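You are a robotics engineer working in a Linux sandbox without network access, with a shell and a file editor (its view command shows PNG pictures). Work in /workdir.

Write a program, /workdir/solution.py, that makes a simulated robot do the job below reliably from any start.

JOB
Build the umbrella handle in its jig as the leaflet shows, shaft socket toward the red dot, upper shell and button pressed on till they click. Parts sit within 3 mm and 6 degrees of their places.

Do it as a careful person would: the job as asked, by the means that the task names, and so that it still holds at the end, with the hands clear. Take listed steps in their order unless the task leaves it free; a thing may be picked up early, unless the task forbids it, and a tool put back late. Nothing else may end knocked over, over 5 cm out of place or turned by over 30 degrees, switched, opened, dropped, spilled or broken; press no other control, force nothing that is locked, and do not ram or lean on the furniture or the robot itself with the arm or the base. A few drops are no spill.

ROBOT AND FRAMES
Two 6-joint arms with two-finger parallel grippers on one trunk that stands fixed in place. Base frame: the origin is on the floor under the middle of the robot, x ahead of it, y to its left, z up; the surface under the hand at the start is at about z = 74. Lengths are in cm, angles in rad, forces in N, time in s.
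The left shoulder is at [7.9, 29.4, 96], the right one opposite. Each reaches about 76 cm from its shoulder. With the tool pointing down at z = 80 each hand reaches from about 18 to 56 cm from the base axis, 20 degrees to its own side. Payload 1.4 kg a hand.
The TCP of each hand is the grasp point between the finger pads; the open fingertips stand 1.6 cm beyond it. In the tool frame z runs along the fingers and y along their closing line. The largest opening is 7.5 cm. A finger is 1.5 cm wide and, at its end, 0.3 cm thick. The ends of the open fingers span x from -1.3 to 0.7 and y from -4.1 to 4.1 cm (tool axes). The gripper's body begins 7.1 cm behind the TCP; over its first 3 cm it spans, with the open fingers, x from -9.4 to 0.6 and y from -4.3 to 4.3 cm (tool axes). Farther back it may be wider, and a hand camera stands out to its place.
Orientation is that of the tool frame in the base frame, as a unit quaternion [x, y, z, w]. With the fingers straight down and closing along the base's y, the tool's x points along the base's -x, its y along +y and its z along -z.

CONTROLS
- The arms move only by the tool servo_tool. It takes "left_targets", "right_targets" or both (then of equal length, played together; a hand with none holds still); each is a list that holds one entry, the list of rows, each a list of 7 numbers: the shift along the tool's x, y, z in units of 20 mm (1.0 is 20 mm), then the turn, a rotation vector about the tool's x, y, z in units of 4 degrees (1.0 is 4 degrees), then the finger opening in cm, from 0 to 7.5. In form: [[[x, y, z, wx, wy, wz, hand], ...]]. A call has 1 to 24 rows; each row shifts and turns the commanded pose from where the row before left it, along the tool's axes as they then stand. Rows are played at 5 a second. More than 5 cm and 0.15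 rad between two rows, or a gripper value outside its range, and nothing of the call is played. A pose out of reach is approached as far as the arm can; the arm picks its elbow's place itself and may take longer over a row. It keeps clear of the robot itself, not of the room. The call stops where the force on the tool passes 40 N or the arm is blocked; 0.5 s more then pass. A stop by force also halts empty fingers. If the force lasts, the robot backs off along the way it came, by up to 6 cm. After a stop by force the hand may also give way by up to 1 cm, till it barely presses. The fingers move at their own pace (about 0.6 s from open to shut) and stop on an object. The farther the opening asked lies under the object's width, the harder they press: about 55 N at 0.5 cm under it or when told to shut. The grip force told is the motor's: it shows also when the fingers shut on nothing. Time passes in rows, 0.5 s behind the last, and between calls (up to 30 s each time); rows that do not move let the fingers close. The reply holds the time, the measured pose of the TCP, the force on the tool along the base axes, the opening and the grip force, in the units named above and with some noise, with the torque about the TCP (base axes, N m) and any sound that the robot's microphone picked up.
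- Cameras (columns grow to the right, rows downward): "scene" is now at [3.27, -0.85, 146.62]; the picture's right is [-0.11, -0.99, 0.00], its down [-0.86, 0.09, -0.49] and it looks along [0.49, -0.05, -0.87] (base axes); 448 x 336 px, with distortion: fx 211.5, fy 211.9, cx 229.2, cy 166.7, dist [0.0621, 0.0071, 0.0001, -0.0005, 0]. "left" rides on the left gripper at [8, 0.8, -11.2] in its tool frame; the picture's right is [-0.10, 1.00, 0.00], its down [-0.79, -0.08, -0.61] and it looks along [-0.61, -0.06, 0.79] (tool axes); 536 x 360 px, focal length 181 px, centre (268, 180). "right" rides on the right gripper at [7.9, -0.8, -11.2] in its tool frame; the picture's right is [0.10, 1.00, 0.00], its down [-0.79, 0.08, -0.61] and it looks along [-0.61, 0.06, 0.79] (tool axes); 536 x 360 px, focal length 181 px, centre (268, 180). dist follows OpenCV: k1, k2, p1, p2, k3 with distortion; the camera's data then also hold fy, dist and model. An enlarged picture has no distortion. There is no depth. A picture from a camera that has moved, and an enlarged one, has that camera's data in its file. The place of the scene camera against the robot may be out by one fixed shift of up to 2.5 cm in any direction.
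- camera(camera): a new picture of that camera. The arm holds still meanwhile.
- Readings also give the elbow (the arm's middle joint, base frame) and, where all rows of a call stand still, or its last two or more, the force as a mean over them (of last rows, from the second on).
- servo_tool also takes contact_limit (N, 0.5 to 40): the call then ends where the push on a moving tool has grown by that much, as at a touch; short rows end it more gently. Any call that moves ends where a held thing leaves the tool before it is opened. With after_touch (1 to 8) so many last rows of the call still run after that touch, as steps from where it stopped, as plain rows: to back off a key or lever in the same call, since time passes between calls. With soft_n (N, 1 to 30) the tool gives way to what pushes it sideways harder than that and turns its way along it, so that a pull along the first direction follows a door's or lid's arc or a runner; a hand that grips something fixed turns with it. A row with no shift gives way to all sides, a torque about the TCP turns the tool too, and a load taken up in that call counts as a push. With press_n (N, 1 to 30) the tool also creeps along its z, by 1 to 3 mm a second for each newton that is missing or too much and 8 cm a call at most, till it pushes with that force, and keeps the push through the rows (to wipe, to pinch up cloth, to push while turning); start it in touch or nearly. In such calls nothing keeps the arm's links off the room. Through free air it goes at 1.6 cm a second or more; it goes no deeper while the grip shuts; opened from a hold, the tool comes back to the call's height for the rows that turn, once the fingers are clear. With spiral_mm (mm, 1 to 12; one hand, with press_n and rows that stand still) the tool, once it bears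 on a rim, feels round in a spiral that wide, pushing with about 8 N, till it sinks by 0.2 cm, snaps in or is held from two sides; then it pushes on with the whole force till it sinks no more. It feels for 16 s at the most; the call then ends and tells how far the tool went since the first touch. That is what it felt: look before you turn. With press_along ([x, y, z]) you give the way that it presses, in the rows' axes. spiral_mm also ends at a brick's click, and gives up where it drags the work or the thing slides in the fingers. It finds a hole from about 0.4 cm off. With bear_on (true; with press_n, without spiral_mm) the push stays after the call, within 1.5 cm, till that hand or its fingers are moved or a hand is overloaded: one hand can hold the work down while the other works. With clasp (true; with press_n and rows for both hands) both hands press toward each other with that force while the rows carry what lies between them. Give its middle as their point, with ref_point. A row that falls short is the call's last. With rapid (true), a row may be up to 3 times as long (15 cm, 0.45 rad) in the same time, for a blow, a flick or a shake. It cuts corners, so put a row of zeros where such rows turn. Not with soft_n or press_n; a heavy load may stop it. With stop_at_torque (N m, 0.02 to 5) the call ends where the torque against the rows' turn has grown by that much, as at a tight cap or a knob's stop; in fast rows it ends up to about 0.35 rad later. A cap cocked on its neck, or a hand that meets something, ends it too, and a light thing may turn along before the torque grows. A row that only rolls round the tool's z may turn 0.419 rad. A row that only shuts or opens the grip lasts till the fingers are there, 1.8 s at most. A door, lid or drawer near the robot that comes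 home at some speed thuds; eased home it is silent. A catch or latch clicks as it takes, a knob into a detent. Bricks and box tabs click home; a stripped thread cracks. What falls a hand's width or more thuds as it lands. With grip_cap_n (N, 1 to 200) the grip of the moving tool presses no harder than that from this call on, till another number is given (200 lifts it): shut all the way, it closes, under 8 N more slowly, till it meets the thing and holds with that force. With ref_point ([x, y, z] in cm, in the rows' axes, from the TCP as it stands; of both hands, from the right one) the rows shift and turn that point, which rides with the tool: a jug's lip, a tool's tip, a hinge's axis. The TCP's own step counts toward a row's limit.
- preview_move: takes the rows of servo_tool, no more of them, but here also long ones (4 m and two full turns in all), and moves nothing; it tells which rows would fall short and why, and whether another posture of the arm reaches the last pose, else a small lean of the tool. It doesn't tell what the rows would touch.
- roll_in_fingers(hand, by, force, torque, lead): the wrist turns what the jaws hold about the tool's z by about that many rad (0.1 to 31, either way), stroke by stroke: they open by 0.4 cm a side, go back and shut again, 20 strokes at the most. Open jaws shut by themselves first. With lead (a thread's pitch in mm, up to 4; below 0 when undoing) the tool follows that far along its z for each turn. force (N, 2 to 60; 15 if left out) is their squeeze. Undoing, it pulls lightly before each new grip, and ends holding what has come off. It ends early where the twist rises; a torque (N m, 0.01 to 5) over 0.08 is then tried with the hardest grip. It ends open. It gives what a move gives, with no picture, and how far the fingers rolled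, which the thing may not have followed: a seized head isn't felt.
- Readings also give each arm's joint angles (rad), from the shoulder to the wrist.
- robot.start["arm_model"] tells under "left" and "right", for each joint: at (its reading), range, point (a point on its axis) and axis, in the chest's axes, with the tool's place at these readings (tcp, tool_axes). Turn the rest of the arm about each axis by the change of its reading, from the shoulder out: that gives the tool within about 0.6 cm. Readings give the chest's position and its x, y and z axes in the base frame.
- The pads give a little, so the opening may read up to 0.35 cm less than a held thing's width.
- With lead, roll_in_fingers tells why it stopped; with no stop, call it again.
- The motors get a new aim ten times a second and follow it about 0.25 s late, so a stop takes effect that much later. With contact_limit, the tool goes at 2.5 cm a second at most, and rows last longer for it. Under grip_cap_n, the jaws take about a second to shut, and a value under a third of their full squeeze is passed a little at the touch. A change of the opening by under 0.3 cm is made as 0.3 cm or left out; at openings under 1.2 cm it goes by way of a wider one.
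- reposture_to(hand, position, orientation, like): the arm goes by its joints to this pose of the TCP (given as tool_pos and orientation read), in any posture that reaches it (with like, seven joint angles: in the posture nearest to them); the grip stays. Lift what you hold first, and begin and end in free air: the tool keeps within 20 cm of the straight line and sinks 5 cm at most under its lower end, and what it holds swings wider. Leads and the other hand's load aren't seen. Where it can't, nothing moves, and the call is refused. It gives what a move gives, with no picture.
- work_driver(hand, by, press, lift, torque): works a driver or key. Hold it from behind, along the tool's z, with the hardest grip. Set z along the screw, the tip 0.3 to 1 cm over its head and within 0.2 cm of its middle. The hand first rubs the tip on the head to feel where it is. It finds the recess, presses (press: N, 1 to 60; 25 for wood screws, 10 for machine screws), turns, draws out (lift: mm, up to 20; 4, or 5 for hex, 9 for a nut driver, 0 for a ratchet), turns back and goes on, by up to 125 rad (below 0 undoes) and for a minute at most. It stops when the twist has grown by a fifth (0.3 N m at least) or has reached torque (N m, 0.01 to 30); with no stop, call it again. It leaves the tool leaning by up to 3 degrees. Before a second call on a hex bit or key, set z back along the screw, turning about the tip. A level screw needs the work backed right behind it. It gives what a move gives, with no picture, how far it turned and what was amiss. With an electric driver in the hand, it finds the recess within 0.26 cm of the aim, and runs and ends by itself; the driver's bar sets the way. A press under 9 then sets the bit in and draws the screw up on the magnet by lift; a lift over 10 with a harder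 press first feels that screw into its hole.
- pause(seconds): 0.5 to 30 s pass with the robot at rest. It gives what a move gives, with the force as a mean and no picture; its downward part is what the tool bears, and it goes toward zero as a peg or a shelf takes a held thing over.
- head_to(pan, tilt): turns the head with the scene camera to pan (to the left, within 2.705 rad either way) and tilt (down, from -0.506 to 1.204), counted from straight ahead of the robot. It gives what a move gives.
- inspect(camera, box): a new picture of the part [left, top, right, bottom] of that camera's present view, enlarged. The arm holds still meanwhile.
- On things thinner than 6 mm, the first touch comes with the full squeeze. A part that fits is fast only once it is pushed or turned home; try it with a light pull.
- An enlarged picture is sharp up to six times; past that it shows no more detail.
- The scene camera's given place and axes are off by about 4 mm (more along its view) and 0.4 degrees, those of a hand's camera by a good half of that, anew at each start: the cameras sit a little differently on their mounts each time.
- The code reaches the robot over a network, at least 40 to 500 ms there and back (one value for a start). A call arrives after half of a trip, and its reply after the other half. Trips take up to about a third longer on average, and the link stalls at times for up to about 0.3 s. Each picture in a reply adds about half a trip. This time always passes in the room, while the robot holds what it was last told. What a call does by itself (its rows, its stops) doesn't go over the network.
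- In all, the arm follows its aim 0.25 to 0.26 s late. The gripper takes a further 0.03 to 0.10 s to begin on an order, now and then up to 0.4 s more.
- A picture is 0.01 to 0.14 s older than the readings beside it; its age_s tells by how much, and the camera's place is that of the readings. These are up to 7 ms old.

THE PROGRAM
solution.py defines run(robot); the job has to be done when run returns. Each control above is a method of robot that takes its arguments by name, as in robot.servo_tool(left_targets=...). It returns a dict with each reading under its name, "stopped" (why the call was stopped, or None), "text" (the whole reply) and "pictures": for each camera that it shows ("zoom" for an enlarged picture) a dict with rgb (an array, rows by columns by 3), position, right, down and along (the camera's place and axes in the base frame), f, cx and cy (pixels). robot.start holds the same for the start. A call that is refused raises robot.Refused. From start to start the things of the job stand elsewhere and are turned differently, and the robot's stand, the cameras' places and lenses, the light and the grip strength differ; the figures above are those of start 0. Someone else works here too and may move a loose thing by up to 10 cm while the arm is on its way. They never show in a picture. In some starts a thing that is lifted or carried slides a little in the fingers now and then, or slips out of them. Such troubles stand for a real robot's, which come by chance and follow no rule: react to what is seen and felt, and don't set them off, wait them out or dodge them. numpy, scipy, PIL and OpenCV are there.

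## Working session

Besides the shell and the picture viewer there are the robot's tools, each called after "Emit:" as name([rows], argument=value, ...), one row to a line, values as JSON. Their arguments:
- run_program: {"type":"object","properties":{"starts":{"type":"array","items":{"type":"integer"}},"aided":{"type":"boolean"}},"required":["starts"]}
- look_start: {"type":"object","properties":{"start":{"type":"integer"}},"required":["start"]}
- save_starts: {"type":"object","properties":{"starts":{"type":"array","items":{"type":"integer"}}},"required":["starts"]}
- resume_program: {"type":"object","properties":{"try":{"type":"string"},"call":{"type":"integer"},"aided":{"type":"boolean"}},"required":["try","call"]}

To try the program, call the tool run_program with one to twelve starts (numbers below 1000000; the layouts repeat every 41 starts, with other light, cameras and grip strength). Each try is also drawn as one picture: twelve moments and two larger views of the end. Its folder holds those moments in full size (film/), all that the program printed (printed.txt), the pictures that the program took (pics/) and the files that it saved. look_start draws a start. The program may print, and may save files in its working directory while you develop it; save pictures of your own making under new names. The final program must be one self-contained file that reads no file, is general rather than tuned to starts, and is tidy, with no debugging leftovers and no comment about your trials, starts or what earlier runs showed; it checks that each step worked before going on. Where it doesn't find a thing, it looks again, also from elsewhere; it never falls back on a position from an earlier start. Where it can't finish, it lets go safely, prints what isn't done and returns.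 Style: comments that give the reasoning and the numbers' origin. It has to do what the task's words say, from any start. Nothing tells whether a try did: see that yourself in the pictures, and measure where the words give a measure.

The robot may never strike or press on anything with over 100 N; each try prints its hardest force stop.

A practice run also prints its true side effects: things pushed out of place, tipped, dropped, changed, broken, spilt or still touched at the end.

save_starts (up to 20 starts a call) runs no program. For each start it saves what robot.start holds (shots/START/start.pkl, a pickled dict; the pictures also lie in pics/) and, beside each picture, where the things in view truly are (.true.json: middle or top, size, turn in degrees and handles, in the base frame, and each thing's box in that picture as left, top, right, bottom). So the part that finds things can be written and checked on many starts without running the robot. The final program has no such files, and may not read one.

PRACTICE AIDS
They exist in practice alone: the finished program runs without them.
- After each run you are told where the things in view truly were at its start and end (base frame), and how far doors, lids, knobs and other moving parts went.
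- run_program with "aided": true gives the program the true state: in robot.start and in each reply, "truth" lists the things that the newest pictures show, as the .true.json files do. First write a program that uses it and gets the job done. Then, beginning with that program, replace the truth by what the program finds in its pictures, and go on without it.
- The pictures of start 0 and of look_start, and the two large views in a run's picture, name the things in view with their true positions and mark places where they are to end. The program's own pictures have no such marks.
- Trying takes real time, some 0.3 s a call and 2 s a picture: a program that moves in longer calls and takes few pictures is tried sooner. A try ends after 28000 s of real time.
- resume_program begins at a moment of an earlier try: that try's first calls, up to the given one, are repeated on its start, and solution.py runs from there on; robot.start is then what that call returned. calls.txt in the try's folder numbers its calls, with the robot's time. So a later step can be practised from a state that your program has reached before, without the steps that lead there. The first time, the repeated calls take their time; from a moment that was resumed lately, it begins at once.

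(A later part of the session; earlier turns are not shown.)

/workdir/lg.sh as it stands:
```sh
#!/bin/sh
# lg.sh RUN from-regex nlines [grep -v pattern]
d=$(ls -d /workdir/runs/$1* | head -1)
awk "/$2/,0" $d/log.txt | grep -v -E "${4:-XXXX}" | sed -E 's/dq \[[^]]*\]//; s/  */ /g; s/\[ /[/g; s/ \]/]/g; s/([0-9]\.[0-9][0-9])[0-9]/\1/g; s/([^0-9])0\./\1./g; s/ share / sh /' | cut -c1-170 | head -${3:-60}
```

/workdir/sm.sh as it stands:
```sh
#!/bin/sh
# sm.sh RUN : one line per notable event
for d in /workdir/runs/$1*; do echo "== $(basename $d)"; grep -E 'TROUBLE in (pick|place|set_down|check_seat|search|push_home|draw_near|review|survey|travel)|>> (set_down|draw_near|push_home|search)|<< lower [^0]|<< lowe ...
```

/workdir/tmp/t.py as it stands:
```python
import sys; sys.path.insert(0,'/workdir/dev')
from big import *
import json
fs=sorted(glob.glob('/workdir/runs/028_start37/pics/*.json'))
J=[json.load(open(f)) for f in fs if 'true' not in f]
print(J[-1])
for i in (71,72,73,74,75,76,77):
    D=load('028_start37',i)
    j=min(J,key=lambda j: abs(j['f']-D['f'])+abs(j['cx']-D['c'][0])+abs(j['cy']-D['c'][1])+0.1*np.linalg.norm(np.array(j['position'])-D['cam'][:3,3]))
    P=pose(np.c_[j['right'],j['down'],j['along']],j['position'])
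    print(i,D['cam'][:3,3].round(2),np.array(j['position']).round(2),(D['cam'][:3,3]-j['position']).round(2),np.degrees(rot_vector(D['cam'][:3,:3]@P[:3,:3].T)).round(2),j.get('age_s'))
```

Emit:
run_program(starts=[64,68,69,70,72,73,74,75,76,79])

```text
start 64: the program ran to its end; ended at 854 s after 542 calls; force stops 0; side effects: none; picture: runs/041_start64/film.png
truly, at the start (base frame, cm): blue lower shell middle [40.0, 24.5, 75.2], turned -118.0 degrees; cream shaft socket middle [35.8, 12.5, 75.0], turned -48.0 degrees; steel spring middle [44.0, -11.4, 74.4], turned -109.0 degrees; white catch middle [41.1, 3.5, 74.5], turned 99.0 degrees; yellow lock block middle [60.7, -2.3, 74.8], turned 108.0 degrees; black strap eye middle [46.2, 1.7, 74.5], turned -57.0 degrees; blue upper shell middle [49.1, -4.4, 75.0], turned -144.0 degrees; red button middle [52.2, 20.4, 74.6], turned 121.0 degrees; leaflet middle [66.6, 25.3, 87.3], turned -45.0 degrees; blue parts box middle [66.5, -26.9, 76.0], turned -41.0 degrees
truly, at the end (base frame, cm): blue lower shell middle [51.2, 11.0, 76.2], turned -45.0 degrees; cream shaft socket middle [53.9, 8.3, 76.4], turned -45.0 degrees; steel spring middle [51.0, 11.1, 75.8], turned -26.0 degrees; white catch middle [51.3, 10.8, 76.8], turned -46.0 degrees; black strap eye middle [47.7, 14.5, 75.9], turned -46.0 degrees; blue upper shell middle [51.2, 11.0, 77.4], turned -45.0 degrees; red button middle [51.0, 11.2, 78.6], turned 98.0 degrees
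truly, parts that move: light switch rocker turns from -7 (shut) to 7 (open) degrees: 7 at the start, 7 to 7 on the way, 7 at the end; small brown carton left bottom flap turns from 90 (shut) to 0 (open) degrees: 0 at the start, 0 to 0 on the way, 0 at the end; small brown carton front bottom flap turns from 90 (shut) to 0 (open) degrees: 0 at the start, 0 to 0 on the way, 0 at the end; small brown carton left wall turns from 90 (shut) to 0 (open) degrees: 2 at the start, 2 to 2 on the way, 2 at the end; small brown carton left top flap turns from 90 (shut) to 0 (open) degrees: 0 at the start, 0 to 0 on the way, 0 at the end
The handle is built.
calls 542 clock 854 real 1664 cpu 112

start 68: the program ran to its end; ended at 906 s after 567 calls; force stops 0; side effects: none; picture: runs/041_start68/film.png
truly, at the start (base frame, cm): blue lower shell middle [35.9, 15.4, 75.2], turned -162.0 degrees; cream shaft socket middle [47.5, -11.9, 75.0], turned 31.0 degrees; white catch middle [40.1, 4.8, 74.5], turned 90.0 degrees; yellow lock block middle [21.6, 6.2, 74.8], turned -85.0 degrees; black strap eye middle [27.4, 1.6, 74.5], turned -128.0 degrees; blue upper shell middle [43.3, -4.9, 75.0], turned 48.0 degrees; red button middle [31.5, -4.3, 74.6], turned 38.0 degrees; leaflet middle [64.7, 22.1, 87.3], turned -46.0 degrees; blue parts box middle [62.9, -30.4, 76.0], turned -41.0 degrees
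truly, at the end (base frame, cm): blue lower shell middle [47.7, 7.4, 76.2], turned -45.0 degrees; cream shaft socket middle [50.3, 4.8, 76.4], turned -44.0 degrees; white catch middle [47.8, 7.3, 76.8], turned -46.0 degrees; yellow lock block middle [45.9, 9.2, 76.2], turned 135.0 degrees; black strap eye middle [44.1, 11.0, 75.9], turned -45.0 degrees; blue upper shell middle [47.7, 7.4, 77.4], turned -45.0 degrees; red button middle [47.5, 7.6, 78.6], turned 89.0 degrees
truly, parts that move: small brown carton left bottom flap turns from 90 (shut) to 0 (open) degrees: 0 at the start, 0 to 0 on the way, 0 at the end; small brown carton front bottom flap turns from 90 (shut) to 0 (open) degrees: 0 at the start, 0 to 0 on the way, 0 at the end; small brown carton left wall turns from 90 (shut) to 0 (open) degrees: 2 at the start, 2 to 2 on the way, 2 at the end
The handle is built.
calls 567 clock 906 real 1790 cpu 120

start 69: the program ran to its end; ended at 1313 s after 674 calls; force stops 0; side effects: none; picture: runs/041_start69/film.png
truly, at the start (base frame, cm): blue lower shell middle [36.1, 12.6, 75.2], turned 162.0 degrees; cream shaft socket middle [45.3, -18.0, 75.0], turned 18.0 degrees; steel spring middle [33.0, -3.0, 74.4], turned -133.0 degrees; white catch middle [55.7, -11.5, 74.5], turned -104.0 degrees; yellow lock block middle [42.1, 15.7, 74.8], turned 158.0 degrees; black strap eye middle [61.7, -17.0, 74.5], turned 105.0 degrees; blue upper shell middle [40.5, -2.1, 75.0], turned -65.0 degrees; red button middle [47.5, -9.1, 74.6], turned -102.0 degrees; leaflet middle [65.7, 13.6, 87.3], turned -53.0 degrees; blue parts box middle [66.5, -33.9, 76.0], turned -41.0 degrees
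truly, at the end (base frame, cm): blue lower shell middle [51.3, 4.0, 76.2], turned -45.0 degrees; cream shaft socket middle [53.9, 1.3, 76.4], turned -44.0 degrees; steel spring middle [51.0, 4.2, 75.8], turned 78.0 degrees; white catch middle [51.4, 3.8, 76.8], turned -46.0 degrees; yellow lock block middle [49.5, 5.7, 76.2], turned 135.0 degrees; black strap eye middle [47.7, 7.4, 75.9], turned -45.0 degrees; blue upper shell middle [51.3, 4.0, 77.4], turned -45.0 degrees; red button middle [51.1, 4.2, 78.6], turned -103.0 degrees
truly, parts that move: small brown carton left bottom flap turns from 90 (shut) to 0 (open) degrees: 0 at the start, 0 to 0 on the way, 0 at the end; small brown carton front bottom flap turns from 90 (shut) to 0 (open) degrees: 0 at the start, 0 to 0 on the way, 0 at the end; small brown carton left wall turns from 90 (shut) to 0 (open) degrees: 2 at the start, 2 to 2 on the way, 2 at the end; small brown carton left top flap turns from 90 (shut) to 0 (open) degrees: 0 at the start, 0 to 0 on the way, 0 at the end
The handle is built.
calls 674 clock 1313 real 2239 cpu 133

start 70: the program ran to its end; ended at 969 s after 524 calls; force stops 0; side effects: none; picture: runs/041_start70/film.png
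truly, at the start (base frame, cm): blue lower shell middle [21.9, 10.1, 75.2], turned -48.0 degrees; cream shaft socket middle [44.4, -3.2, 75.0], turned -73.0 degrees; steel spring middle [36.3, 8.7, 74.4], turned 68.0 degrees; white catch middle [47.8, -0.9, 74.5], turned -45.0 degrees; yellow lock block middle [34.2, 22.7, 74.8], turned 9.0 degrees; black strap eye middle [32.5, 14.4, 74.5], turned -176.0 degrees; blue upper shell middle [56.5, -3.6, 75.0], turned 161.0 degrees; red button middle [34.7, -8.0, 74.6], turned 11.0 degrees; leaflet middle [63.4, 25.0, 87.3], turned -45.0 degrees; blue parts box middle [59.4, -26.9, 76.0], turned -41.0 degrees
truly, at the end (base frame, cm): blue lower shell middle [44.2, 11.0, 76.2], turned -45.0 degrees; cream shaft socket middle [46.9, 8.3, 76.4], turned -45.0 degrees; white catch middle [44.3, 10.9, 76.8], turned -47.0 degrees; yellow lock block middle [42.4, 12.8, 76.2], turned -45.0 degrees; black strap eye middle [40.7, 14.5, 75.9], turned -45.0 degrees; blue upper shell middle [44.2, 11.0, 77.4], turned -45.0 degrees; red button middle [44.0, 11.2, 78.6], turned 4.0 degrees
truly, parts that move: small brown carton left bottom flap turns from 90 (shut) to 0 (open) degrees: 0 at the start, 0 to 0 on the way, 0 at the end; small brown carton front bottom flap turns from 90 (shut) to 0 (open) degrees: 0 at the start, 0 to 0 on the way, 0 at the end; small brown carton left wall turns from 90 (shut) to 0 (open) degrees: 2 at the start, 2 to 2 on the way, 2 at the end; small brown carton left top flap turns from 90 (shut) to 0 (open) degrees: 0 at the start, 0 to 0 on the way, 0 at the end; small brown carton front top flap turns from 90 (shut) to 0 (open) degrees: 0 at the start, 0 to 0 on the way, 0 at the end
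button: the button is not where it was
The handle is built.
calls 524 clock 969 real 1700 cpu 112

start 72: the program ran to its end; ended at 859 s after 556 calls; force stops 0; side effects: none; picture: runs/041_start72/film.png
truly, at the start (base frame, cm): blue lower shell middle [42.5, 16.1, 75.2], turned -25.0 degrees; cream shaft socket middle [31.0, -10.8, 75.0], turned -36.0 degrees; steel spring middle [28.0, 17.1, 74.4], turned -117.0 degrees; white catch middle [42.0, -1.6, 74.5], turned -41.0 degrees; yellow lock block middle [36.4, 6.2, 74.8], turned 121.0 degrees; black strap eye middle [39.8, -25.8, 74.5], turned -79.0 degrees; blue upper shell middle [43.6, -17.2, 75.0], turned -125.0 degrees; red button middle [37.5, -5.5, 74.6], turned 94.0 degrees; blue parts box middle [33.0, -36.0, 76.0], turned -86.0 degrees; yellow parts box middle [43.0, -36.0, 76.0], turned -93.0 degrees; leaflet middle [69.2, -5.2, 87.3], turned -91.0 degrees
truly, at the end (base frame, cm): blue lower shell middle [49.0, 1.6, 76.2], turned -90.0 degrees; cream shaft socket middle [49.0, -2.1, 76.4], turned -90.0 degrees; white catch middle [49.0, 1.3, 76.8], turned -90.0 degrees; yellow lock block middle [49.0, 4.0, 76.2], turned -90.0 degrees; black strap eye middle [49.0, 6.5, 75.9], turned -90.0 degrees; blue upper shell middle [49.0, 1.6, 77.4], turned -89.0 degrees; red button middle [49.0, 1.9, 78.6], turned 128.0 degrees; small brown carton left bottom flap middle [34.0, -56.5, 74.9], turned to 0.0 degrees (shut 90.0, open 0.0); small brown carton front bottom flap middle [33.6, -60.0, 74.2], turned to 0.0 degrees (shut 90.0, open 0.0); blue parts box middle [33.0, -36.0, 76.0], turned -86.0 degrees; small brown carton left wall middle [43.0, -56.5, 74.9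], turned to 2.0 degrees (shut 90.0, open 0.0); small brown carton back bottom flap middle [33.6, -77.0, 75.2], turned to 0.0 degrees (shut 90.0, open 0.0); yellow parts box middle [43.0, -36.0, 76.0], turned -93.0 degrees
truly, parts that move: small brown carton left bottom flap turns from 90 (shut) to 0 (open) degrees: 0 at the start, 0 to 0 on the way, 0 at the end; small brown carton left wall turns from 90 (shut) to 0 (open) degrees: 2 at the start, 2 to 2 on the way, 2 at the end; small brown carton front bottom flap turns from 90 (shut) to 0 (open) degrees: 0 at the start, 0 to 0 on the way, 0 at the end; small brown carton left top flap turns from 90 (shut) to 0 (open) degrees: 0 at the start, 0 to 0 on the way, 0 at the end; small brown carton back bottom flap turns from 90 (shut) to 0 (open) degrees: 0 at the start, 0 to 0 on the way, 0 at the end; small brown carton front top flap turns from 90 (shut) to 0 (open) degrees: 0 at the start, 0 to 0 on the way, 0 at the end
The handle is built.
calls 556 clock 859 real 1678 cpu 118

start 73: the program ran to its end; ended at 834 s after 508 calls; force stops 0; side effects: none; picture: runs/041_start73/film.png
truly, at the start (base frame, cm): blue lower shell middle [39.8, 28.2, 75.2], turned -123.0 degrees; cream shaft socket middle [53.4, 16.1, 75.0], turned -36.0 degrees; steel spring middle [44.2, -2.2, 74.4], turned 82.0 degrees; white catch middle [40.8, -8.2, 74.5], turned -79.0 degrees; yellow lock block middle [54.8, -16.6, 74.8], turned 53.0 degrees; black strap eye middle [37.7, 11.7, 74.5], turned 53.0 degrees; blue upper shell middle [68.3, -7.5, 75.0], turned -63.0 degrees; red button middle [56.0, -1.3, 74.6], turned 27.0 degrees; leaflet middle [69.0, 24.9, 87.3], turned -46.0 degrees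; blue parts box middle [66.5, -26.9, 76.0], turned -41.0 degrees
truly, at the end (base frame, cm): blue lower shell middle [51.3, 11.0, 76.2], turned -45.0 degrees; cream shaft socket middle [53.9, 8.4, 76.4], turned -45.0 degrees; steel spring middle [51.1, 11.2, 75.8], turned -125.0 degrees; white catch middle [51.4, 10.9, 76.8], turned -45.0 degrees; yellow lock block middle [49.6, 12.8, 76.2], turned 134.0 degrees; black strap eye middle [47.7, 14.5, 75.9], turned -45.0 degrees; blue upper shell middle [51.3, 11.0, 77.4], turned -45.0 degrees; red button middle [51.1, 11.2, 78.6], turned 21.0 degrees
truly, parts that move: light switch rocker turns from -7 (shut) to 7 (open) degrees: 7 at the start, 7 to 7 on the way, 7 at the end; small brown carton left bottom flap turns from 90 (shut) to 0 (open) degrees: 0 at the start, 0 to 0 on the way, 0 at the end; small brown carton front bottom flap turns from 90 (shut) to 0 (open) degrees: 0 at the start, 0 to 0 on the way, 0 at the end; small brown carton left wall turns from 90 (shut) to 0 (open) degrees: 2 at the start, 2 to 2 on the way, 2 at the end; small brown carton left top flap turns from 90 (shut) to 0 (open) degrees: 0 at the start, 0 to 0 on the way, 0 at the end
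upper shell: the upper shell is not where it was
The handle is built.
calls 508 clock 834 real 1607 cpu 123

start 74: the program ran to its end; ended at 2189 s after 668 calls; force stops 0; side effects: none; picture: runs/041_start74/film.png
truly, at the start (base frame, cm): blue lower shell middle [36.3, 21.1, 75.2], turned -131.0 degrees; cream shaft socket middle [27.8, 3.4, 75.0], turned 120.0 degrees; white catch middle [31.2, 7.2, 74.5], turned -96.0 degrees; yellow lock block middle [22.4, 16.2, 74.8], turned 15.0 degrees; black strap eye middle [26.8, 13.3, 74.5], turned 0.0 degrees; blue upper shell middle [37.4, 0.1, 75.0], turned -147.0 degrees; red button middle [56.7, -2.4, 74.6], turned 106.0 degrees; leaflet middle [61.5, 24.3, 87.3], turned -50.0 degrees
truly, at the end (base frame, cm): blue lower shell middle [44.2, 11.0, 76.2], turned -45.0 degrees; cream shaft socket middle [46.9, 8.4, 76.4], turned -45.0 degrees; steel spring middle [50.8, -4.2, 74.4], turned 28.0 degrees; white catch middle [31.2, 7.2, 74.5], turned -96.0 degrees; yellow lock block middle [22.4, 16.2, 74.8], turned 15.0 degrees; black strap eye middle [40.7, 14.3, 76.5], turned -40.0 degrees; blue upper shell middle [37.4, 0.1, 75.0], turned -147.0 degrees; red button middle [56.7, -2.4, 74.6], turned 106.0 degrees
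truly, parts that move: small brown carton left bottom flap turns from 90 (shut) to 0 (open) degrees: 0 at the start, 0 to 0 on the way, 0 at the end; small brown carton front bottom flap turns from 90 (shut) to 0 (open) degrees: 0 at the start, 0 to 0 on the way, 0 at the end; small brown carton left wall turns from 90 (shut) to 0 (open) degrees: 2 at the start, 2 to 2 on the way, 2 at the end; small brown carton left top flap turns from 90 (shut) to 0 (open) degrees: 0 at the start, 0 to 0 on the way, 0 at the end; small brown carton front top flap turns from 90 (shut) to 0 (open) degrees: 0 at the start, 0 to 0 on the way, 0 at the end; small brown carton back bottom flap turns from 90 (shut) to 0 (open) degrees: 0 at the start, 0 to 0 on the way, 0 at the end
strap eye: the left arm was stopped: stopped in row 6 (left hand): the held thing left the tool; the commanded pose is now the measured one
strap eye: the strap eye is not where it was
strap eye: the strap eye is not where it was
strap eye: the strap eye is not where it was
strap eye: no way to take the strap eye to its place
strap eye: the strap eye is not where it was
strap eye: the strap eye is not where it was
strap eye: the strap eye is not where it was
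strap eye: the left arm fell short
strap eye: the strap eye is not where it was
strap eye: no way to take the strap eye to its place
strap eye: the strap eye is not where it was
strap eye: the strap eye is not where it was
strap eye: the strap eye is not where it was
Giving up: the strap eye would not go into its place
Not in place: strap eye, lock block, spring, catch, upper shell, button
calls 668 clock 2189 real 3161 cpu 799

start 75: the program ran to its end; ended at 1499 s after 689 calls; force stops 0; side effects: none; picture: runs/041_start75/film.png
truly, at the start (base frame, cm): blue lower shell middle [44.1, 19.6, 75.2], turned 138.0 degrees; cream shaft socket middle [49.2, -5.9, 75.0], turned 151.0 degrees; white catch middle [65.6, -11.5, 74.5], turned 37.0 degrees; yellow lock block middle [42.8, 2.2, 74.8], turned -80.0 degrees; black strap eye middle [64.8, -2.1, 74.5], turned 73.0 degrees; blue upper shell middle [60.7, -22.4, 75.0], turned 31.0 degrees; red button middle [39.4, 9.3, 74.6], turned -27.0 degrees; leaflet middle [72.0, 22.4, 87.3], turned -44.0 degrees
truly, at the end (base frame, cm): blue lower shell middle [54.9, 7.4, 76.2], turned -45.0 degrees; cream shaft socket middle [57.5, 4.8, 76.4], turned -45.0 degrees; yellow lock block middle [53.1, 9.2, 76.2], turned 135.0 degrees; black strap eye middle [51.3, 10.9, 75.9], turned -45.0 degrees; blue upper shell middle [54.9, 7.4, 77.4], turned -45.0 degrees; red button middle [54.6, 7.6, 78.6], turned 72.0 degrees
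truly, parts that move: light switch rocker turns from -7 (shut) to 7 (open) degrees: 7 at the start, 7 to 7 on the way, 7 at the end; small brown carton left bottom flap turns from 90 (shut) to 0 (open) degrees: 0 at the start, 0 to 0 on the way, 0 at the end; small brown carton front bottom flap turns from 90 (shut) to 0 (open) degrees: 0 at the start, 0 to 0 on the way, 0 at the end; small brown carton left wall turns from 90 (shut) to 0 (open) degrees: 2 at the start, 2 to 2 on the way, 2 at the end; small brown carton left top flap turns from 90 (shut) to 0 (open) degrees: 0 at the start, 0 to 0 on the way, 0 at the end
catch: the catch is not where it was
The handle is built.
calls 689 clock 1499 real 2397 cpu 136

start 76: the program ran to its end; ended at 1251 s after 652 calls; force stops 0; side effects: none; picture: runs/041_start76/film.png
truly, at the start (base frame, cm): blue lower shell middle [42.1, 15.9, 75.2], turned -147.0 degrees; cream shaft socket middle [38.5, 6.0, 75.0], turned -34.0 degrees; white catch middle [53.1, 18.6, 74.5], turned -80.0 degrees; yellow lock block middle [41.0, 22.6, 74.8], turned 103.0 degrees; black strap eye middle [48.3, -5.4, 74.5], turned 15.0 degrees; blue upper shell middle [62.6, -14.3, 75.0], turned -134.0 degrees; red button middle [46.4, -0.4, 74.6], turned 106.0 degrees
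truly, at the end (base frame, cm): blue lower shell middle [54.8, 7.4, 76.2], turned -45.0 degrees; cream shaft socket middle [57.6, 4.7, 76.4], turned -45.0 degrees; white catch middle [53.1, 18.6, 74.5], turned -80.0 degrees; yellow lock block middle [53.1, 9.2, 76.2], turned -45.0 degrees; black strap eye middle [51.4, 11.0, 75.9], turned -45.0 degrees; blue upper shell middle [62.6, -14.3, 75.0], turned -134.0 degrees; red button middle [46.4, -0.4, 74.6], turned 106.0 degrees
truly, parts that move: light switch rocker turns from -7 (shut) to 7 (open) degrees: 7 at the start, 7 to 7 on the way, 7 at the end; small brown carton left bottom flap turns from 90 (shut) to 0 (open) degrees: 0 at the start, 0 to 0 on the way, 0 at the end; small brown carton front bottom flap turns from 90 (shut) to 0 (open) degrees: 0 at the start, 0 to 0 on the way, 0 at the end; small brown carton left wall turns from 90 (shut) to 0 (open) degrees: 2 at the start, 2 to 2 on the way, 2 at the end
shaft socket: the shaft socket is not where it was
spring: the fingers did not close on the spring
spring: the fingers did not close on the spring
spring: the fingers did not close on the spring
spring: the spring is not where it was
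spring: no way to take the spring to its place
spring: the left arm was stopped: stopped in row 23 (left hand): the arm was blocked; the commanded pose is now the measured one
spring: no way to take the spring to its place
spring: the spring is not where it was
spring: the spring is not where it was
spring: the spring is not where it was
spring: the spring is not where it was
spring: the spring is not where it was
spring: the spring is not where it was
Giving up: the spring would not go into its place
Not in place: spring, catch, upper shell, button
calls 652 clock 1251 real 1933 cpu 184

start 79: the program ran to its end; ended at 909 s after 468 calls; force stops 0; side effects: none; picture: runs/041_start79/film.png
truly, at the start (base frame, cm): blue lower shell middle [51.2, -13.5, 75.2], turned 137.0 degrees; cream shaft socket middle [31.5, -43.5, 75.0], turned 24.0 degrees; steel spring middle [30.7, -12.2, 74.4], turned 123.0 degrees; white catch middle [37.9, -33.4, 74.5], turned 62.0 degrees; yellow lock block middle [59.3, -50.1, 74.8], turned -62.0 degrees; black strap eye middle [38.5, -26.5, 74.5], turned 2.0 degrees; blue upper shell middle [39.5, -45.7, 75.0], turned -96.0 degrees; red button middle [32.5, -32.4, 74.6], turned -173.0 degrees; blue parts box middle [33.0, -66.0, 76.0], turned -86.0 degrees
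truly, at the end (base frame, cm): blue lower shell middle [49.0, -28.4, 76.2], turned -90.0 degrees; cream shaft socket middle [49.0, -32.1, 76.4], turned -90.0 degrees; steel spring middle [49.0, -28.0, 75.8], turned 130.0 degrees; white catch middle [49.0, -28.7, 76.8], turned -88.0 degrees; yellow lock block middle [49.1, -25.9, 76.2], turned -90.0 degrees; black strap eye middle [49.1, -23.4, 75.9], turned -90.0 degrees; blue upper shell middle [49.0, -28.4, 77.4], turned -90.0 degrees; red button middle [49.0, -28.1, 78.6], turned -172.0 degrees; blue parts box middle [33.0, -66.0, 76.0], turned -86.0 degrees; yellow parts box middle [43.0, -66.0, 76.0], turned -93.0 degrees
truly, parts that move: small brown carton left bottom flap turns from 90 (shut) to 0 (open) degrees: 0 at the start, 0 to 0 on the way, 0 at the end; small brown carton left wall turns from 90 (shut) to 0 (open) degrees: 2 at the start, 2 to 2 on the way, 2 at the end; small brown carton left top flap turns from 90 (shut) to 0 (open) degrees: 0 at the start, 0 to 0 on the way, 0 at the end; small brown carton front top flap turns from 90 (shut) to 0 (open) degrees: 0 at the start, 0 to 0 on the way, 0 at the end; small brown carton front bottom flap turns from 90 (shut) to 0 (open) degrees: 0 at the start, 0 to 0 on the way, 0 at the end
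The handle is built.
calls 468 clock 908 real 1681 cpu 100
```

```bash
cd /workdir; ./sm.sh 041_start74 | cut -c1-1200; ./lg.sh 041_start74 'CHECKPOINT 2' 400 'servo_tool l[a-z]* \{\} +\[.stops|grip| gl |misses_jig|scan|find_on_jig l|find_on_jig r|>> find' | cut -c1-150 | sed -n '1,110p'
```

```text
== 041_start74
51 |0|;94 lower 0.85;96 sweep False 0.03
101 |1|
141 |2|;164 servo_tool left {} STOP stopped in row 6 (left hand): the held thing left the tool; the commanded pose is ;164 place the left arm was stopped: stopped in row 6 (left hand): the held thing left the tool; the commanded ;171 search strap eye;212 pick the strap eye is not where it was;217 search strap eye;278 pick the strap eye is not where it was;284 search strap eye;328 pick the strap eye is not where it was;333 search strap eye;365 search strap eye;376 pick the strap eye is not where it was;382 search strap eye;392 pick the strap eye is not where it was;399 search strap eye;437 pick the strap eye is not where it was;454 search strap eye;484 travel the left arm fell short;484 search the left arm fell short;489 search strap eye;525 pick the strap eye is not where it was;531 search strap eye;559 search strap eye;591 pick the strap eye is not where it was;597 search strap eye;634 pick the strap eye is not where it was;639 search strap eye;657 check_seat False;657 search strap eye;665 pick the strap eye is not where it was;
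[141 307.0] CHECKPOINT 2 141
[141 307.0] >> install strap eye
[141 307.0] >> plan strap eye
[141 307.0] >> travel left [25. 12.9 80.]
[145 319.6] #058 left strap eye ok sup .90 col .83 sh 1.00 chi .9 d 20 off [-.22 -.12 .00] [-.1 .1 -.2] 
[145 319.6] >> is_reversed left strap eye
[146 319.6] way strap eye .88
[146 319.6] way strap eye .41
[146 319.6] << is_reversed False
[148 323.2] #059 left strap eye ok sup .82 col .81 sh 1.00 chi .3 d 18 off [-.03 .04 -.02] [. .1 .] 
[150 325.8] #060 left strap eye ok sup .76 col .72 sh 1.00 chi .1 d 17 off [-.01 -.00 -.01] [-. -. -.] 
[152 328.1] #061 left strap eye ok sup .78 col .71 sh 1.00 chi .2 d 16 off [-.00 -.01 .00] [-. -. -.] 
[154 330.1] #062 left strap eye ok sup .75 col .69 sh 1.00 chi .7 d 16 off [-.03 -.01 -.01] [-. . -.] 
[158 335.4] #063 left strap eye ok sup .73 col .59 sh .72 chi 1.4 d 16 off [-.06 -.00 .04] [-.3 -1.1 .6] 
[158 335.4] >> place strap eye left
[158 335.4] >> travel left [39. 14.5 80.1]
[161 345.3] #064 left strap eye ok sup .73 col .45 sh .71 chi .4 d 16 off [-.01 -.00 .02] [-.4 .4 -.2] 
[162 345.3] #065 left jig ok sup .90 col .69 sh .47 chi 2.1 d 21 off [-.23 .09 -.00] [-. .4 .2] 
[163 345.3] #066 left lower shell ok sup .85 col .68 sh .32 chi 2.0 d 21 off [-.05 -.00 -.04] [. .1 -.2] 
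[163 345.3] #067 left strap eye ok sup .83 col .35 sh .69 chi .2 d 16 off [.00 .00 .00] [-. .1 .1] 
[163 345.3] watch rel [.28 -.41 2.74] [-.7 -.1 -.1]
[164 348.9] servo_tool left {} STOP stopped in row 6 (left hand): the held thing left the tool; the commanded pose is now the measured one ['stopped i
[164 348.9] << TROUBLE in place the left arm was stopped: stopped in row 6 (left hand): the held thing left the tool; the commanded pose is now the me
[164 348.9] >> recover strap eye
[167 354.1] >> recheck_arms 
[167 354.1] >> travel left [39. 5.4 87.4]
[168 355.4] reposture_to right {'hand': 'left', 'position': [40.1458487591935, 13.74040110579455, 82.2700000000001], 'like': [.52, .81, .0, 1.37, 1.08
[171 361.7] #068 left jig ok sup .93 col .80 sh .75 chi 2.9 d 22 off [.18 -.05 .23] [-. -.5 .2] 
[171 361.7] >> search strap eye
[171 361.7] >> travel left [44.1 17.2 85.7]
[174 370.9] << find False
[175 370.9] #069 left jig ok sup .79 col .62 sh .69 chi 2.3 d 24 off [-.23 .04 -.15] [-.1 .2 -.] 
[176 370.9] #070 left strap eye BAD sup .49 col .39 sh .25 chi .9 d 27 off [-.09 -.08 .28] [-.1 2.2 2.4] 
[176 370.9] << find_on_jig False
[179 403.4] >> take_overview 
[191 403.4] << find False
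[191 403.4] >> travel right [42.8 4.4 82.9]
[195 424.4] << find False
[196 424.4] #071 right jig BAD sup .60 col .58 sh .93 chi 10.1 d 21 off [.24 .62 1.08] [1.5 . .3] 
[196 424.4] >> travel right [40.3 3.7 85.2]
[199 438.2] << find True
[199 438.2] << search True
[199 438.2] >> review 
[199 438.2] >> travel right [45.7 5. 81.9]
[201 451.5] >> check_seat lower shell right
[202 451.5] #072 right jig ok sup .80 col .86 sh .76 chi 10.0 d 16 off [.34 .48 1.10] [1.4 .1 .] 
[203 451.5] #073 right jig ok sup .75 col .89 sh .41 chi .5 d 16 off [.01 -.00 .01] [.1 .1 .1] 
[203 451.5] watch rel [-.00 -.01 .03] [.1 -.3 .1]
[203 451.5] #074 right lower shell ok sup .79 col .76 sh .86 chi 3.9 d 16 off [.08 -.05 .17] [-.6 1.9 1.6] 
[203 451.5] misfit lower shell .53 [.08 -.04 .16] [-.6 1.8 1.5]
[203 451.5] << check_seat True
[203 451.5] misfit strap eye 49.26 [-3.45 -11.80 -1.95] [.4 -1.9 9.]
[203 451.5] >> plan strap eye
[206 465.9] >> travel left [28. 8.3 80.]
[211 481.3] #075 left strap eye BAD sup .20 col .10 sh .94 chi 13.9 d 20 off [.90 1.03 .18] [.1 -.5 -1.5] 
[212 481.3] #076 left strap eye BAD sup .24 col .08 sh .90 chi 11.7 d 20 off [1.72 .23 .41] [.5 .2 -.4] 
[212 481.3] << TROUBLE in pick the strap eye is not where it was
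[212 481.3] >> recover strap eye
[214 485.6] >> recheck_arms 
[214 485.6] >> travel left [33.1 11.8 84.7]
[217 493.7] #077 left jig ok sup .84 col .81 sh .88 chi 2.8 d 22 off [.05 -.00 .22] [-.1 -.1 .3] 
[217 493.7] >> search strap eye
[217 493.7] >> travel left [35.2 14. 83.6]
[221 510.3] << find False
[223 523.1] >> take_overview 
[235 523.1] << find False
[235 523.1] >> travel right [27. -2.1 82.9]
[239 546.7] << find False
[239 546.7] >> travel right [32.9 14. 82.3]
[242 562.0] << find False
[243 562.0] #078 right jig BAD sup .51 col .29 sh .63 chi 5.8 d 20 off [.47 .14 .33] [-.1 -.4 -.1] 
[243 562.0] >> travel right [44.5 5. 86.2]
[246 576.9] << find False
[247 576.9] #079 right jig ok sup .86 col .87 sh .73 chi 3.3 d 19 off [-.22 .21 .46] [.5 .1 .4] 
[248 576.9] #080 right strap eye BAD sup .57 col .95 sh .47 chi 1.5 d 16 off [.12 .05 -.12] [4.1 -3. 4.] 
[248 576.9] << find_on_jig False
[248 576.9] >> travel right [22.1 9.4 86.7]
[252 611.1] << find False
[252 611.1] >> travel right [27.9 -3.7 82.9]
[255 623.1] << find False
[255 623.1] >> travel right [37.8 8.7 85.8]
[258 635.7] << find False
[259 635.7] #081 right jig ok sup .70 col .76 sh .56 chi 4.6 d 20 off [-.17 -.25 -.39] [-.7 -.1 .6] 
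[260 635.7] << find_on_jig False
[263 674.4] >> travel left [25.9 16.5 84.8]
[267 686.5] << find False
[267 686.5] >> travel left [32.7 -5.4 82.9]
[270 699.8] << find False
[270 699.8] >> travel left [31.2 33. 83.6]
[273 711.9] << find True
[273 711.9] << search True
[273 711.9] misfit strap eye 82.93 [-18.43 -8.67 -1.43] [62.1 -82.5 -81.5]
[273 711.9] >> plan strap eye
[273 711.9] >> pick strap eye left w3.15 LOOSE pitch -95 cost 27.1
[273 711.9] >> travel left [21. 21.2 80.3]
[277 732.0] #082 left strap eye BAD sup .33 col .34 sh 1.00 chi 9.0 d 18 off [-.27 -.07 .94] [-.6 3.1 .3] 
[278 732.0] #083 left strap eye BAD sup .41 col .37 sh 1.00 chi 8.1 d 19 off [-.25 -.31 .91] [1.3 5.5 -.4] 
[278 732.0] << TROUBLE in pick the strap eye is not where it was
[278 732.0] >> recover strap eye
[280 736.4] >> recheck_arms 
[280 736.4] >> travel left [39.3 4.7 87.2]
[284 746.5] #084 left jig ok sup .90 col .81 sh .87 chi 1.7 d 22 off [-.01 -.03 .18] [.1 -.1 -.1] 
[284 746.5] >> search strap eye
[284 746.5] >> travel left [19.4 26.2 85.8]
[288 761.4] << find False
[290 771.2] >> take_overview 
[302 771.2] << find False
[302 771.2] >> travel left [24.5 30.2 81.5]
[305 786.2] << find False
[305 786.2] >> travel left [37.2 11.8 85.8]
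```

```bash
cd /workdir; ./lg.sh 041_start76 'CHECKPOINT 4' 600 'servo_tool l[a-z]* \{\} +\[.stops|misses_jig|scan|find_on_jig l|find_on_jig r|>> find| jig |recheck' | cut -c1-150 | sed -n '1,100p'
```

```text
[275 474.2] CHECKPOINT 4 275
[275 474.2] >> install spring
[275 474.2] >> plan spring
[275 474.2] >> draw_near spring left [66. 3.7 76.5]
[275 474.2] >> travel left [66. 3.7 79.5]
[277 486.1] grip 3.0 gap 3.01 moved [-.01 -.06 .08]
[278 486.1] #122 left spring ok sup .78 col .82 sh 1.00 chi .0 d 14 off [-.12 .26 .19] [. -. .9] 
[279 488.5] servo_tool left {'grip_cap_n': 40} [] pos [66.34, 2.08, 80.68] F [.01, -.05, -.02] gap .0 40.1
[279 488.5] grip 0 gap .0 moved [.15 -.01 .05]
[280 490.7] gl l [65.95 3.72 77.21] r-a [-.01 .02 -.32] F [-2.85, 1.58, 1.05] gap .0 
[281 490.7] #123 left spring ok sup .74 col .86 sh 1.00 chi .1 d 14 off [-.02 .01 -.04] [-. . .5] 
[282 492.2] gl l [66.18 3.57 77.29] r-a [.2 -.12 -.06] F [-1.6, .72, .55] gap .0 
[283 492.2] #124 left spring ok sup .71 col .82 sh 1.00 chi .9 d 14 off [-.05 .06 .13] [-.1 -.1 .4] 
[284 493.6] gl l [66.16 3.63 77.11] r-a [.31 -.17 .05] F [.24, -.09, .67] gap .0 
[285 493.6] #125 left spring ok sup .68 col .80 sh 1.00 chi .3 d 14 off [-.04 .06 -.03] [.1 . -.1] 
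[286 495.1] gl l [66.02 3.79 76.92] r-a [.3 -.06 .01] F [1.95, -.38, -.17] gap .0 
[287 495.1] #126 left spring ok sup .75 col .84 sh 1.00 chi 1.2 d 14 off [-.01 -.15 -.00] [-. -. .2] 
[288 496.6] gl l [66. 3.8 76.88] r-a [.32 -.02 -.] F [1.37, -.31, -.09] gap .0 
[289 496.6] #127 left spring ok sup .70 col .86 sh 1.00 chi .2 d 14 off [.05 -.20 -.08] [. -. -.2] 
[290 498.1] gl l [65.93 3.65 76.83] r-a [.29 -.11 -.05] F [1.19, -.13, .23] gap .0 
[291 498.1] #128 left spring ok sup .73 col .80 sh 1.00 chi .1 d 14 off [-.00 -.04 -.04] [. . .3] 
[292 499.6] gl l [65.72 3.82 76.31] r-a [.09 .04 -.38] F [.27, .2, .29] gap .0 
[293 500.7] gl l [65.79 3.8 76.23] r-a [.04 .11 -.23] F [-3.74, 1.69, 1.4] gap .0 
[294 501.9] gl l [65.84 3.73 76.08] r-a [.01 .1 -.16] F [-3.58, 1.8, 1.23] gap .0 
[295 503.1] gl l [66.03 3.7 75.83] r-a [.15 .1 -.11] F [-2.62, 1.66, .73] gap .0 
[295 503.1] << lower .0
[297 509.7] gl l [61.06 7.93 75.62] r-a [.38 -.32 -.16] F [1.29, -1.22, -.44] gap .0 
[298 510.5] gl l [61.49 7.63 76.09] r-a [.24 -.22 .09] F None gap .0 
[299 512.9] gl l [61.34 7.78 78.04] r-a [.1 -.06 -.95] F [-.29, .19, -1.0] gap .0 
[300 515.0] grip 4.0 gap 4.03 moved [.22 -.1 .14]
[301 515.0] #129 left spring ok sup .86 col .67 sh 1.00 chi 9.5 d 16 off [1.94 -1.91 .23] [-.3 -.6 .8] 
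[301 515.0] >> plan spring
[301 515.0] >> pick spring left w1.05 grip pitch 35 cost 4.5
[301 515.0] >> travel left [61.5 6.8 80.]
[303 522.6] grip 2.45 gap 2.43 moved [.18 -.09 .13]
[304 522.6] #130 left spring ok sup .83 col .88 sh .76 chi 4.7 d 16 off [.14 -1.10 .18] [-.1 -.1 1.6] 
[304 522.6] >> is_reversed left spring
[304 522.6] << is_reversed False
[305 525.3] gl l [62.22 5.94 78.12] r-a [.35 -.01 .1] F [-.77, .61, .54] gap 2.43 
[306 525.3] #131 left spring ok sup .74 col .87 sh .51 chi 1.1 d 15 off [-.45 -.10 .24] [-. -. 1.1] 
[307 527.6] gl l [62.18 5.93 76.58] r-a [.31 .03 .37] F [-3.41, 2.26, 1.23] gap 2.42 
[308 527.6] #132 left spring ok sup .84 col .03 sh .24 chi 8.3 d 15 off [.73 -.29 -.05] [-.2 -.3 .4] 
[309 529.2] gl l [62.11 5.86 76.31] r-a [.51 .02 .61] F [2.49, -1.05, 2.86] gap 2.42 
[310 529.2] #133 left spring ok sup .79 col .03 sh .24 chi 1.4 d 16 off [1.39 -.09 -.56] [-. -. -.3] 
[311 531.0] gl l [62.07 5.81 76.26] r-a [.64 .03 .79] F [3.23, -1.43, 2.4] gap 2.42 
[312 531.0] #134 left spring ok sup .88 col .03 sh .20 chi .8 d 16 off [1.39 -.07 -.59] [. . -.] 
[313 532.6] gl l [62.03 5.74 76.24] r-a [.71 -.02 .95] F [2.13, -.82, 3.44] gap 2.41 
[314 532.6] #135 left spring ok sup .79 col .02 sh .14 chi .7 d 16 off [1.13 -.13 -.49] [-. . .8] 
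[315 534.3] gl l [62.04 5.74 76.23] r-a [.77 -.06 1.11] F [.42, -.33, 4.26] gap 2.41 
[316 534.3] #136 left spring ok sup .82 col .03 sh .14 chi .9 d 17 off [1.81 -.16 -.79] [-. -. .1] 
[317 536.0] gl l [62.06 5.72 76.23] r-a [.82 -.09 1.28] F [.31, -.39, 5.9] gap 2.41 
[318 538.0] servo_tool left {'grip_cap_n': 40} [] pos [62.73, 3.76, 77.36] F [.04, -.22, .32] gap .0 39.8
[318 538.0] grip .05 gap .0 moved [.3 -.17 -.01]
[318 538.0] << TROUBLE in pick the fingers did not close on the spring
[318 538.0] >> recover spring
[319 538.8] gl l [62.89 5.31 76.65] r-a [.3 -.12 .] F None gap .0 
[320 540.9] gl l [62.81 5.35 78.49] r-a [.19 -.03 -.71] F [.1, .33, -.31] gap .0 
[320 540.9] >> travel left [51.8 8.3 88.8]
[322 548.2] grip 7.5 gap 7.49 moved [.19 -.11 .06]
[323 548.2] >> plan spring
[323 548.2] >> pick spring left w1.05 grip pitch 45 cost 5.0
[323 548.2] >> travel left [62.2 6.4 79.9]
[325 557.2] grip 2.45 gap 2.47 moved [.27 -.12 -.04]
[326 557.2] #138 left spring ok sup .77 col .62 sh 1.00 chi .1 d 15 off [.06 .03 .01] [-.1 -. 1.3] 
[326 557.2] >> is_reversed left spring
[326 557.2] << is_reversed False
[327 559.9] gl l [62.44 6.22 77.9] r-a [.24 -.2 .01] F [-1.2, .53, .86] gap 2.47 
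[328 559.9] #139 left spring ok sup .79 col .60 sh 1.00 chi .4 d 15 off [.10 -.25 -.21] [. .1 -1.4] 
[329 562.2] gl l [62.5 6.25 76.55] r-a [.28 -.18 .47] F [-3.66, 1.56, 1.95] gap 2.47 
[330 562.2] #140 left spring ok sup .83 col .19 sh 1.00 chi 1.6 d 14 off [.01 .16 -.03] [-. .1 .] 
[331 563.9] gl l [62.51 6.17 76.52] r-a [.46 -.39 .96] F [.55, .34, 3.85] gap 2.48 
[332 563.9] #141 left spring ok sup .83 col .44 sh 1.00 chi .4 d 14 off [-.06 .04 -.04] [-. .1 -.2] 
[333 565.6] gl l [62.55 6.15 76.54] r-a [.67 -.63 1.48] F [.62, .54, 5.11] gap 2.48 
[334 565.6] #142 left spring ok sup .82 col .44 sh 1.00 chi .1 d 14 off [-.08 .12 .03] [-. . .2] 
[335 567.3] gl l [62.54 6.22 76.5] r-a [.88 -.79 1.97] F [.4, .62, 5.09] gap 2.48 
[336 567.3] #143 left spring ok sup .78 col .45 sh 1.00 chi .3 d 14 off [-.06 .18 -.00] [. . .1] 
[337 568.9] gl l [62.5 6.17 76.49] r-a [1.05 -1.02 2.46] F [.79, .26, 6.24] gap 2.48 
[338 568.9] #144 left spring ok sup .79 col .46 sh 1.00 chi .3 d 14 off [-.10 .09 -.00] [. .1 -.] 
[339 570.6] gl l [62.51 6.23 76.48] r-a [1.24 -1.18 2.94] F [-.86, 1.06, 7.1] gap 2.49 
[340 572.5] servo_tool left {'grip_cap_n': 40} [] pos [63.37, 4.59, 77.57] F [-1.48, .25, .62] gap .0 28.1
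[340 572.5] grip .05 gap .0 moved [.53 -.26 .51]
[340 572.5] << TROUBLE in pick the fingers did not close on the spring
[340 572.5] >> recover spring
[341 573.5] gl l [63.61 6. 77.18] r-a [.39 .07 -.14] F None gap .0 
[342 575.7] gl l [63.54 5.84 79.19] r-a [.32 -.09 -.6] F [1.76, -.44, -.77] gap .0 
[342 575.7] >> travel left [50. 9.3 88.2]
[345 585.8] grip 7.5 gap 7.5 moved [.09 -.08 -.14]
[346 585.8] >> plan spring
[346 585.8] >> pick spring left w1.05 grip pitch 35 cost 5.8
[346 585.8] >> travel left [62.2 6.1 80.]
[349 597.6] grip 2.45 gap 2.5 moved [.16 -.12 .02]
[350 597.6] #146 left spring ok sup .84 col .75 sh .84 chi .1 d 15 off [-.25 .11 .20] [. .1 2.8] 
[350 597.6] >> is_reversed left spring
[350 597.6] << is_reversed False
[351 600.1] gl l [62.56 5.78 77.99] r-a [.35 -.25 .01] F [.87, -.48, .04] gap 2.5 
[352 600.1] #147 left spring ok sup .72 col .79 sh .83 chi .0 d 15 off [-.11 .08 .08] [. .1 -.] 
[353 602.6] gl l [62.57 5.74 76.6] r-a [.35 -.28 .43] F [-.68, .64, 2.69] gap 2.5 
[354 602.6] #148 left spring ok sup .77 col .82 sh .78 chi .6 d 14 off [-.21 .09 .02] [.2 .1 .2] 
[355 604.3] gl l [62.59 5.79 76.63] r-a [.64 -.41 .96] F [2.39, -.94, 4.35] gap 2.5 
[356 604.3] #149 left spring ok sup .77 col .80 sh .81 chi .2 d 14 off [-.25 .22 .11] [. . .2] 
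```

```bash
cd /workdir/dev; rm -f ../tmp/a.png; python big.py 041_start76 122,128,129,130,131,132,138,140,146 3 0.95
```

```text
(no output)
```

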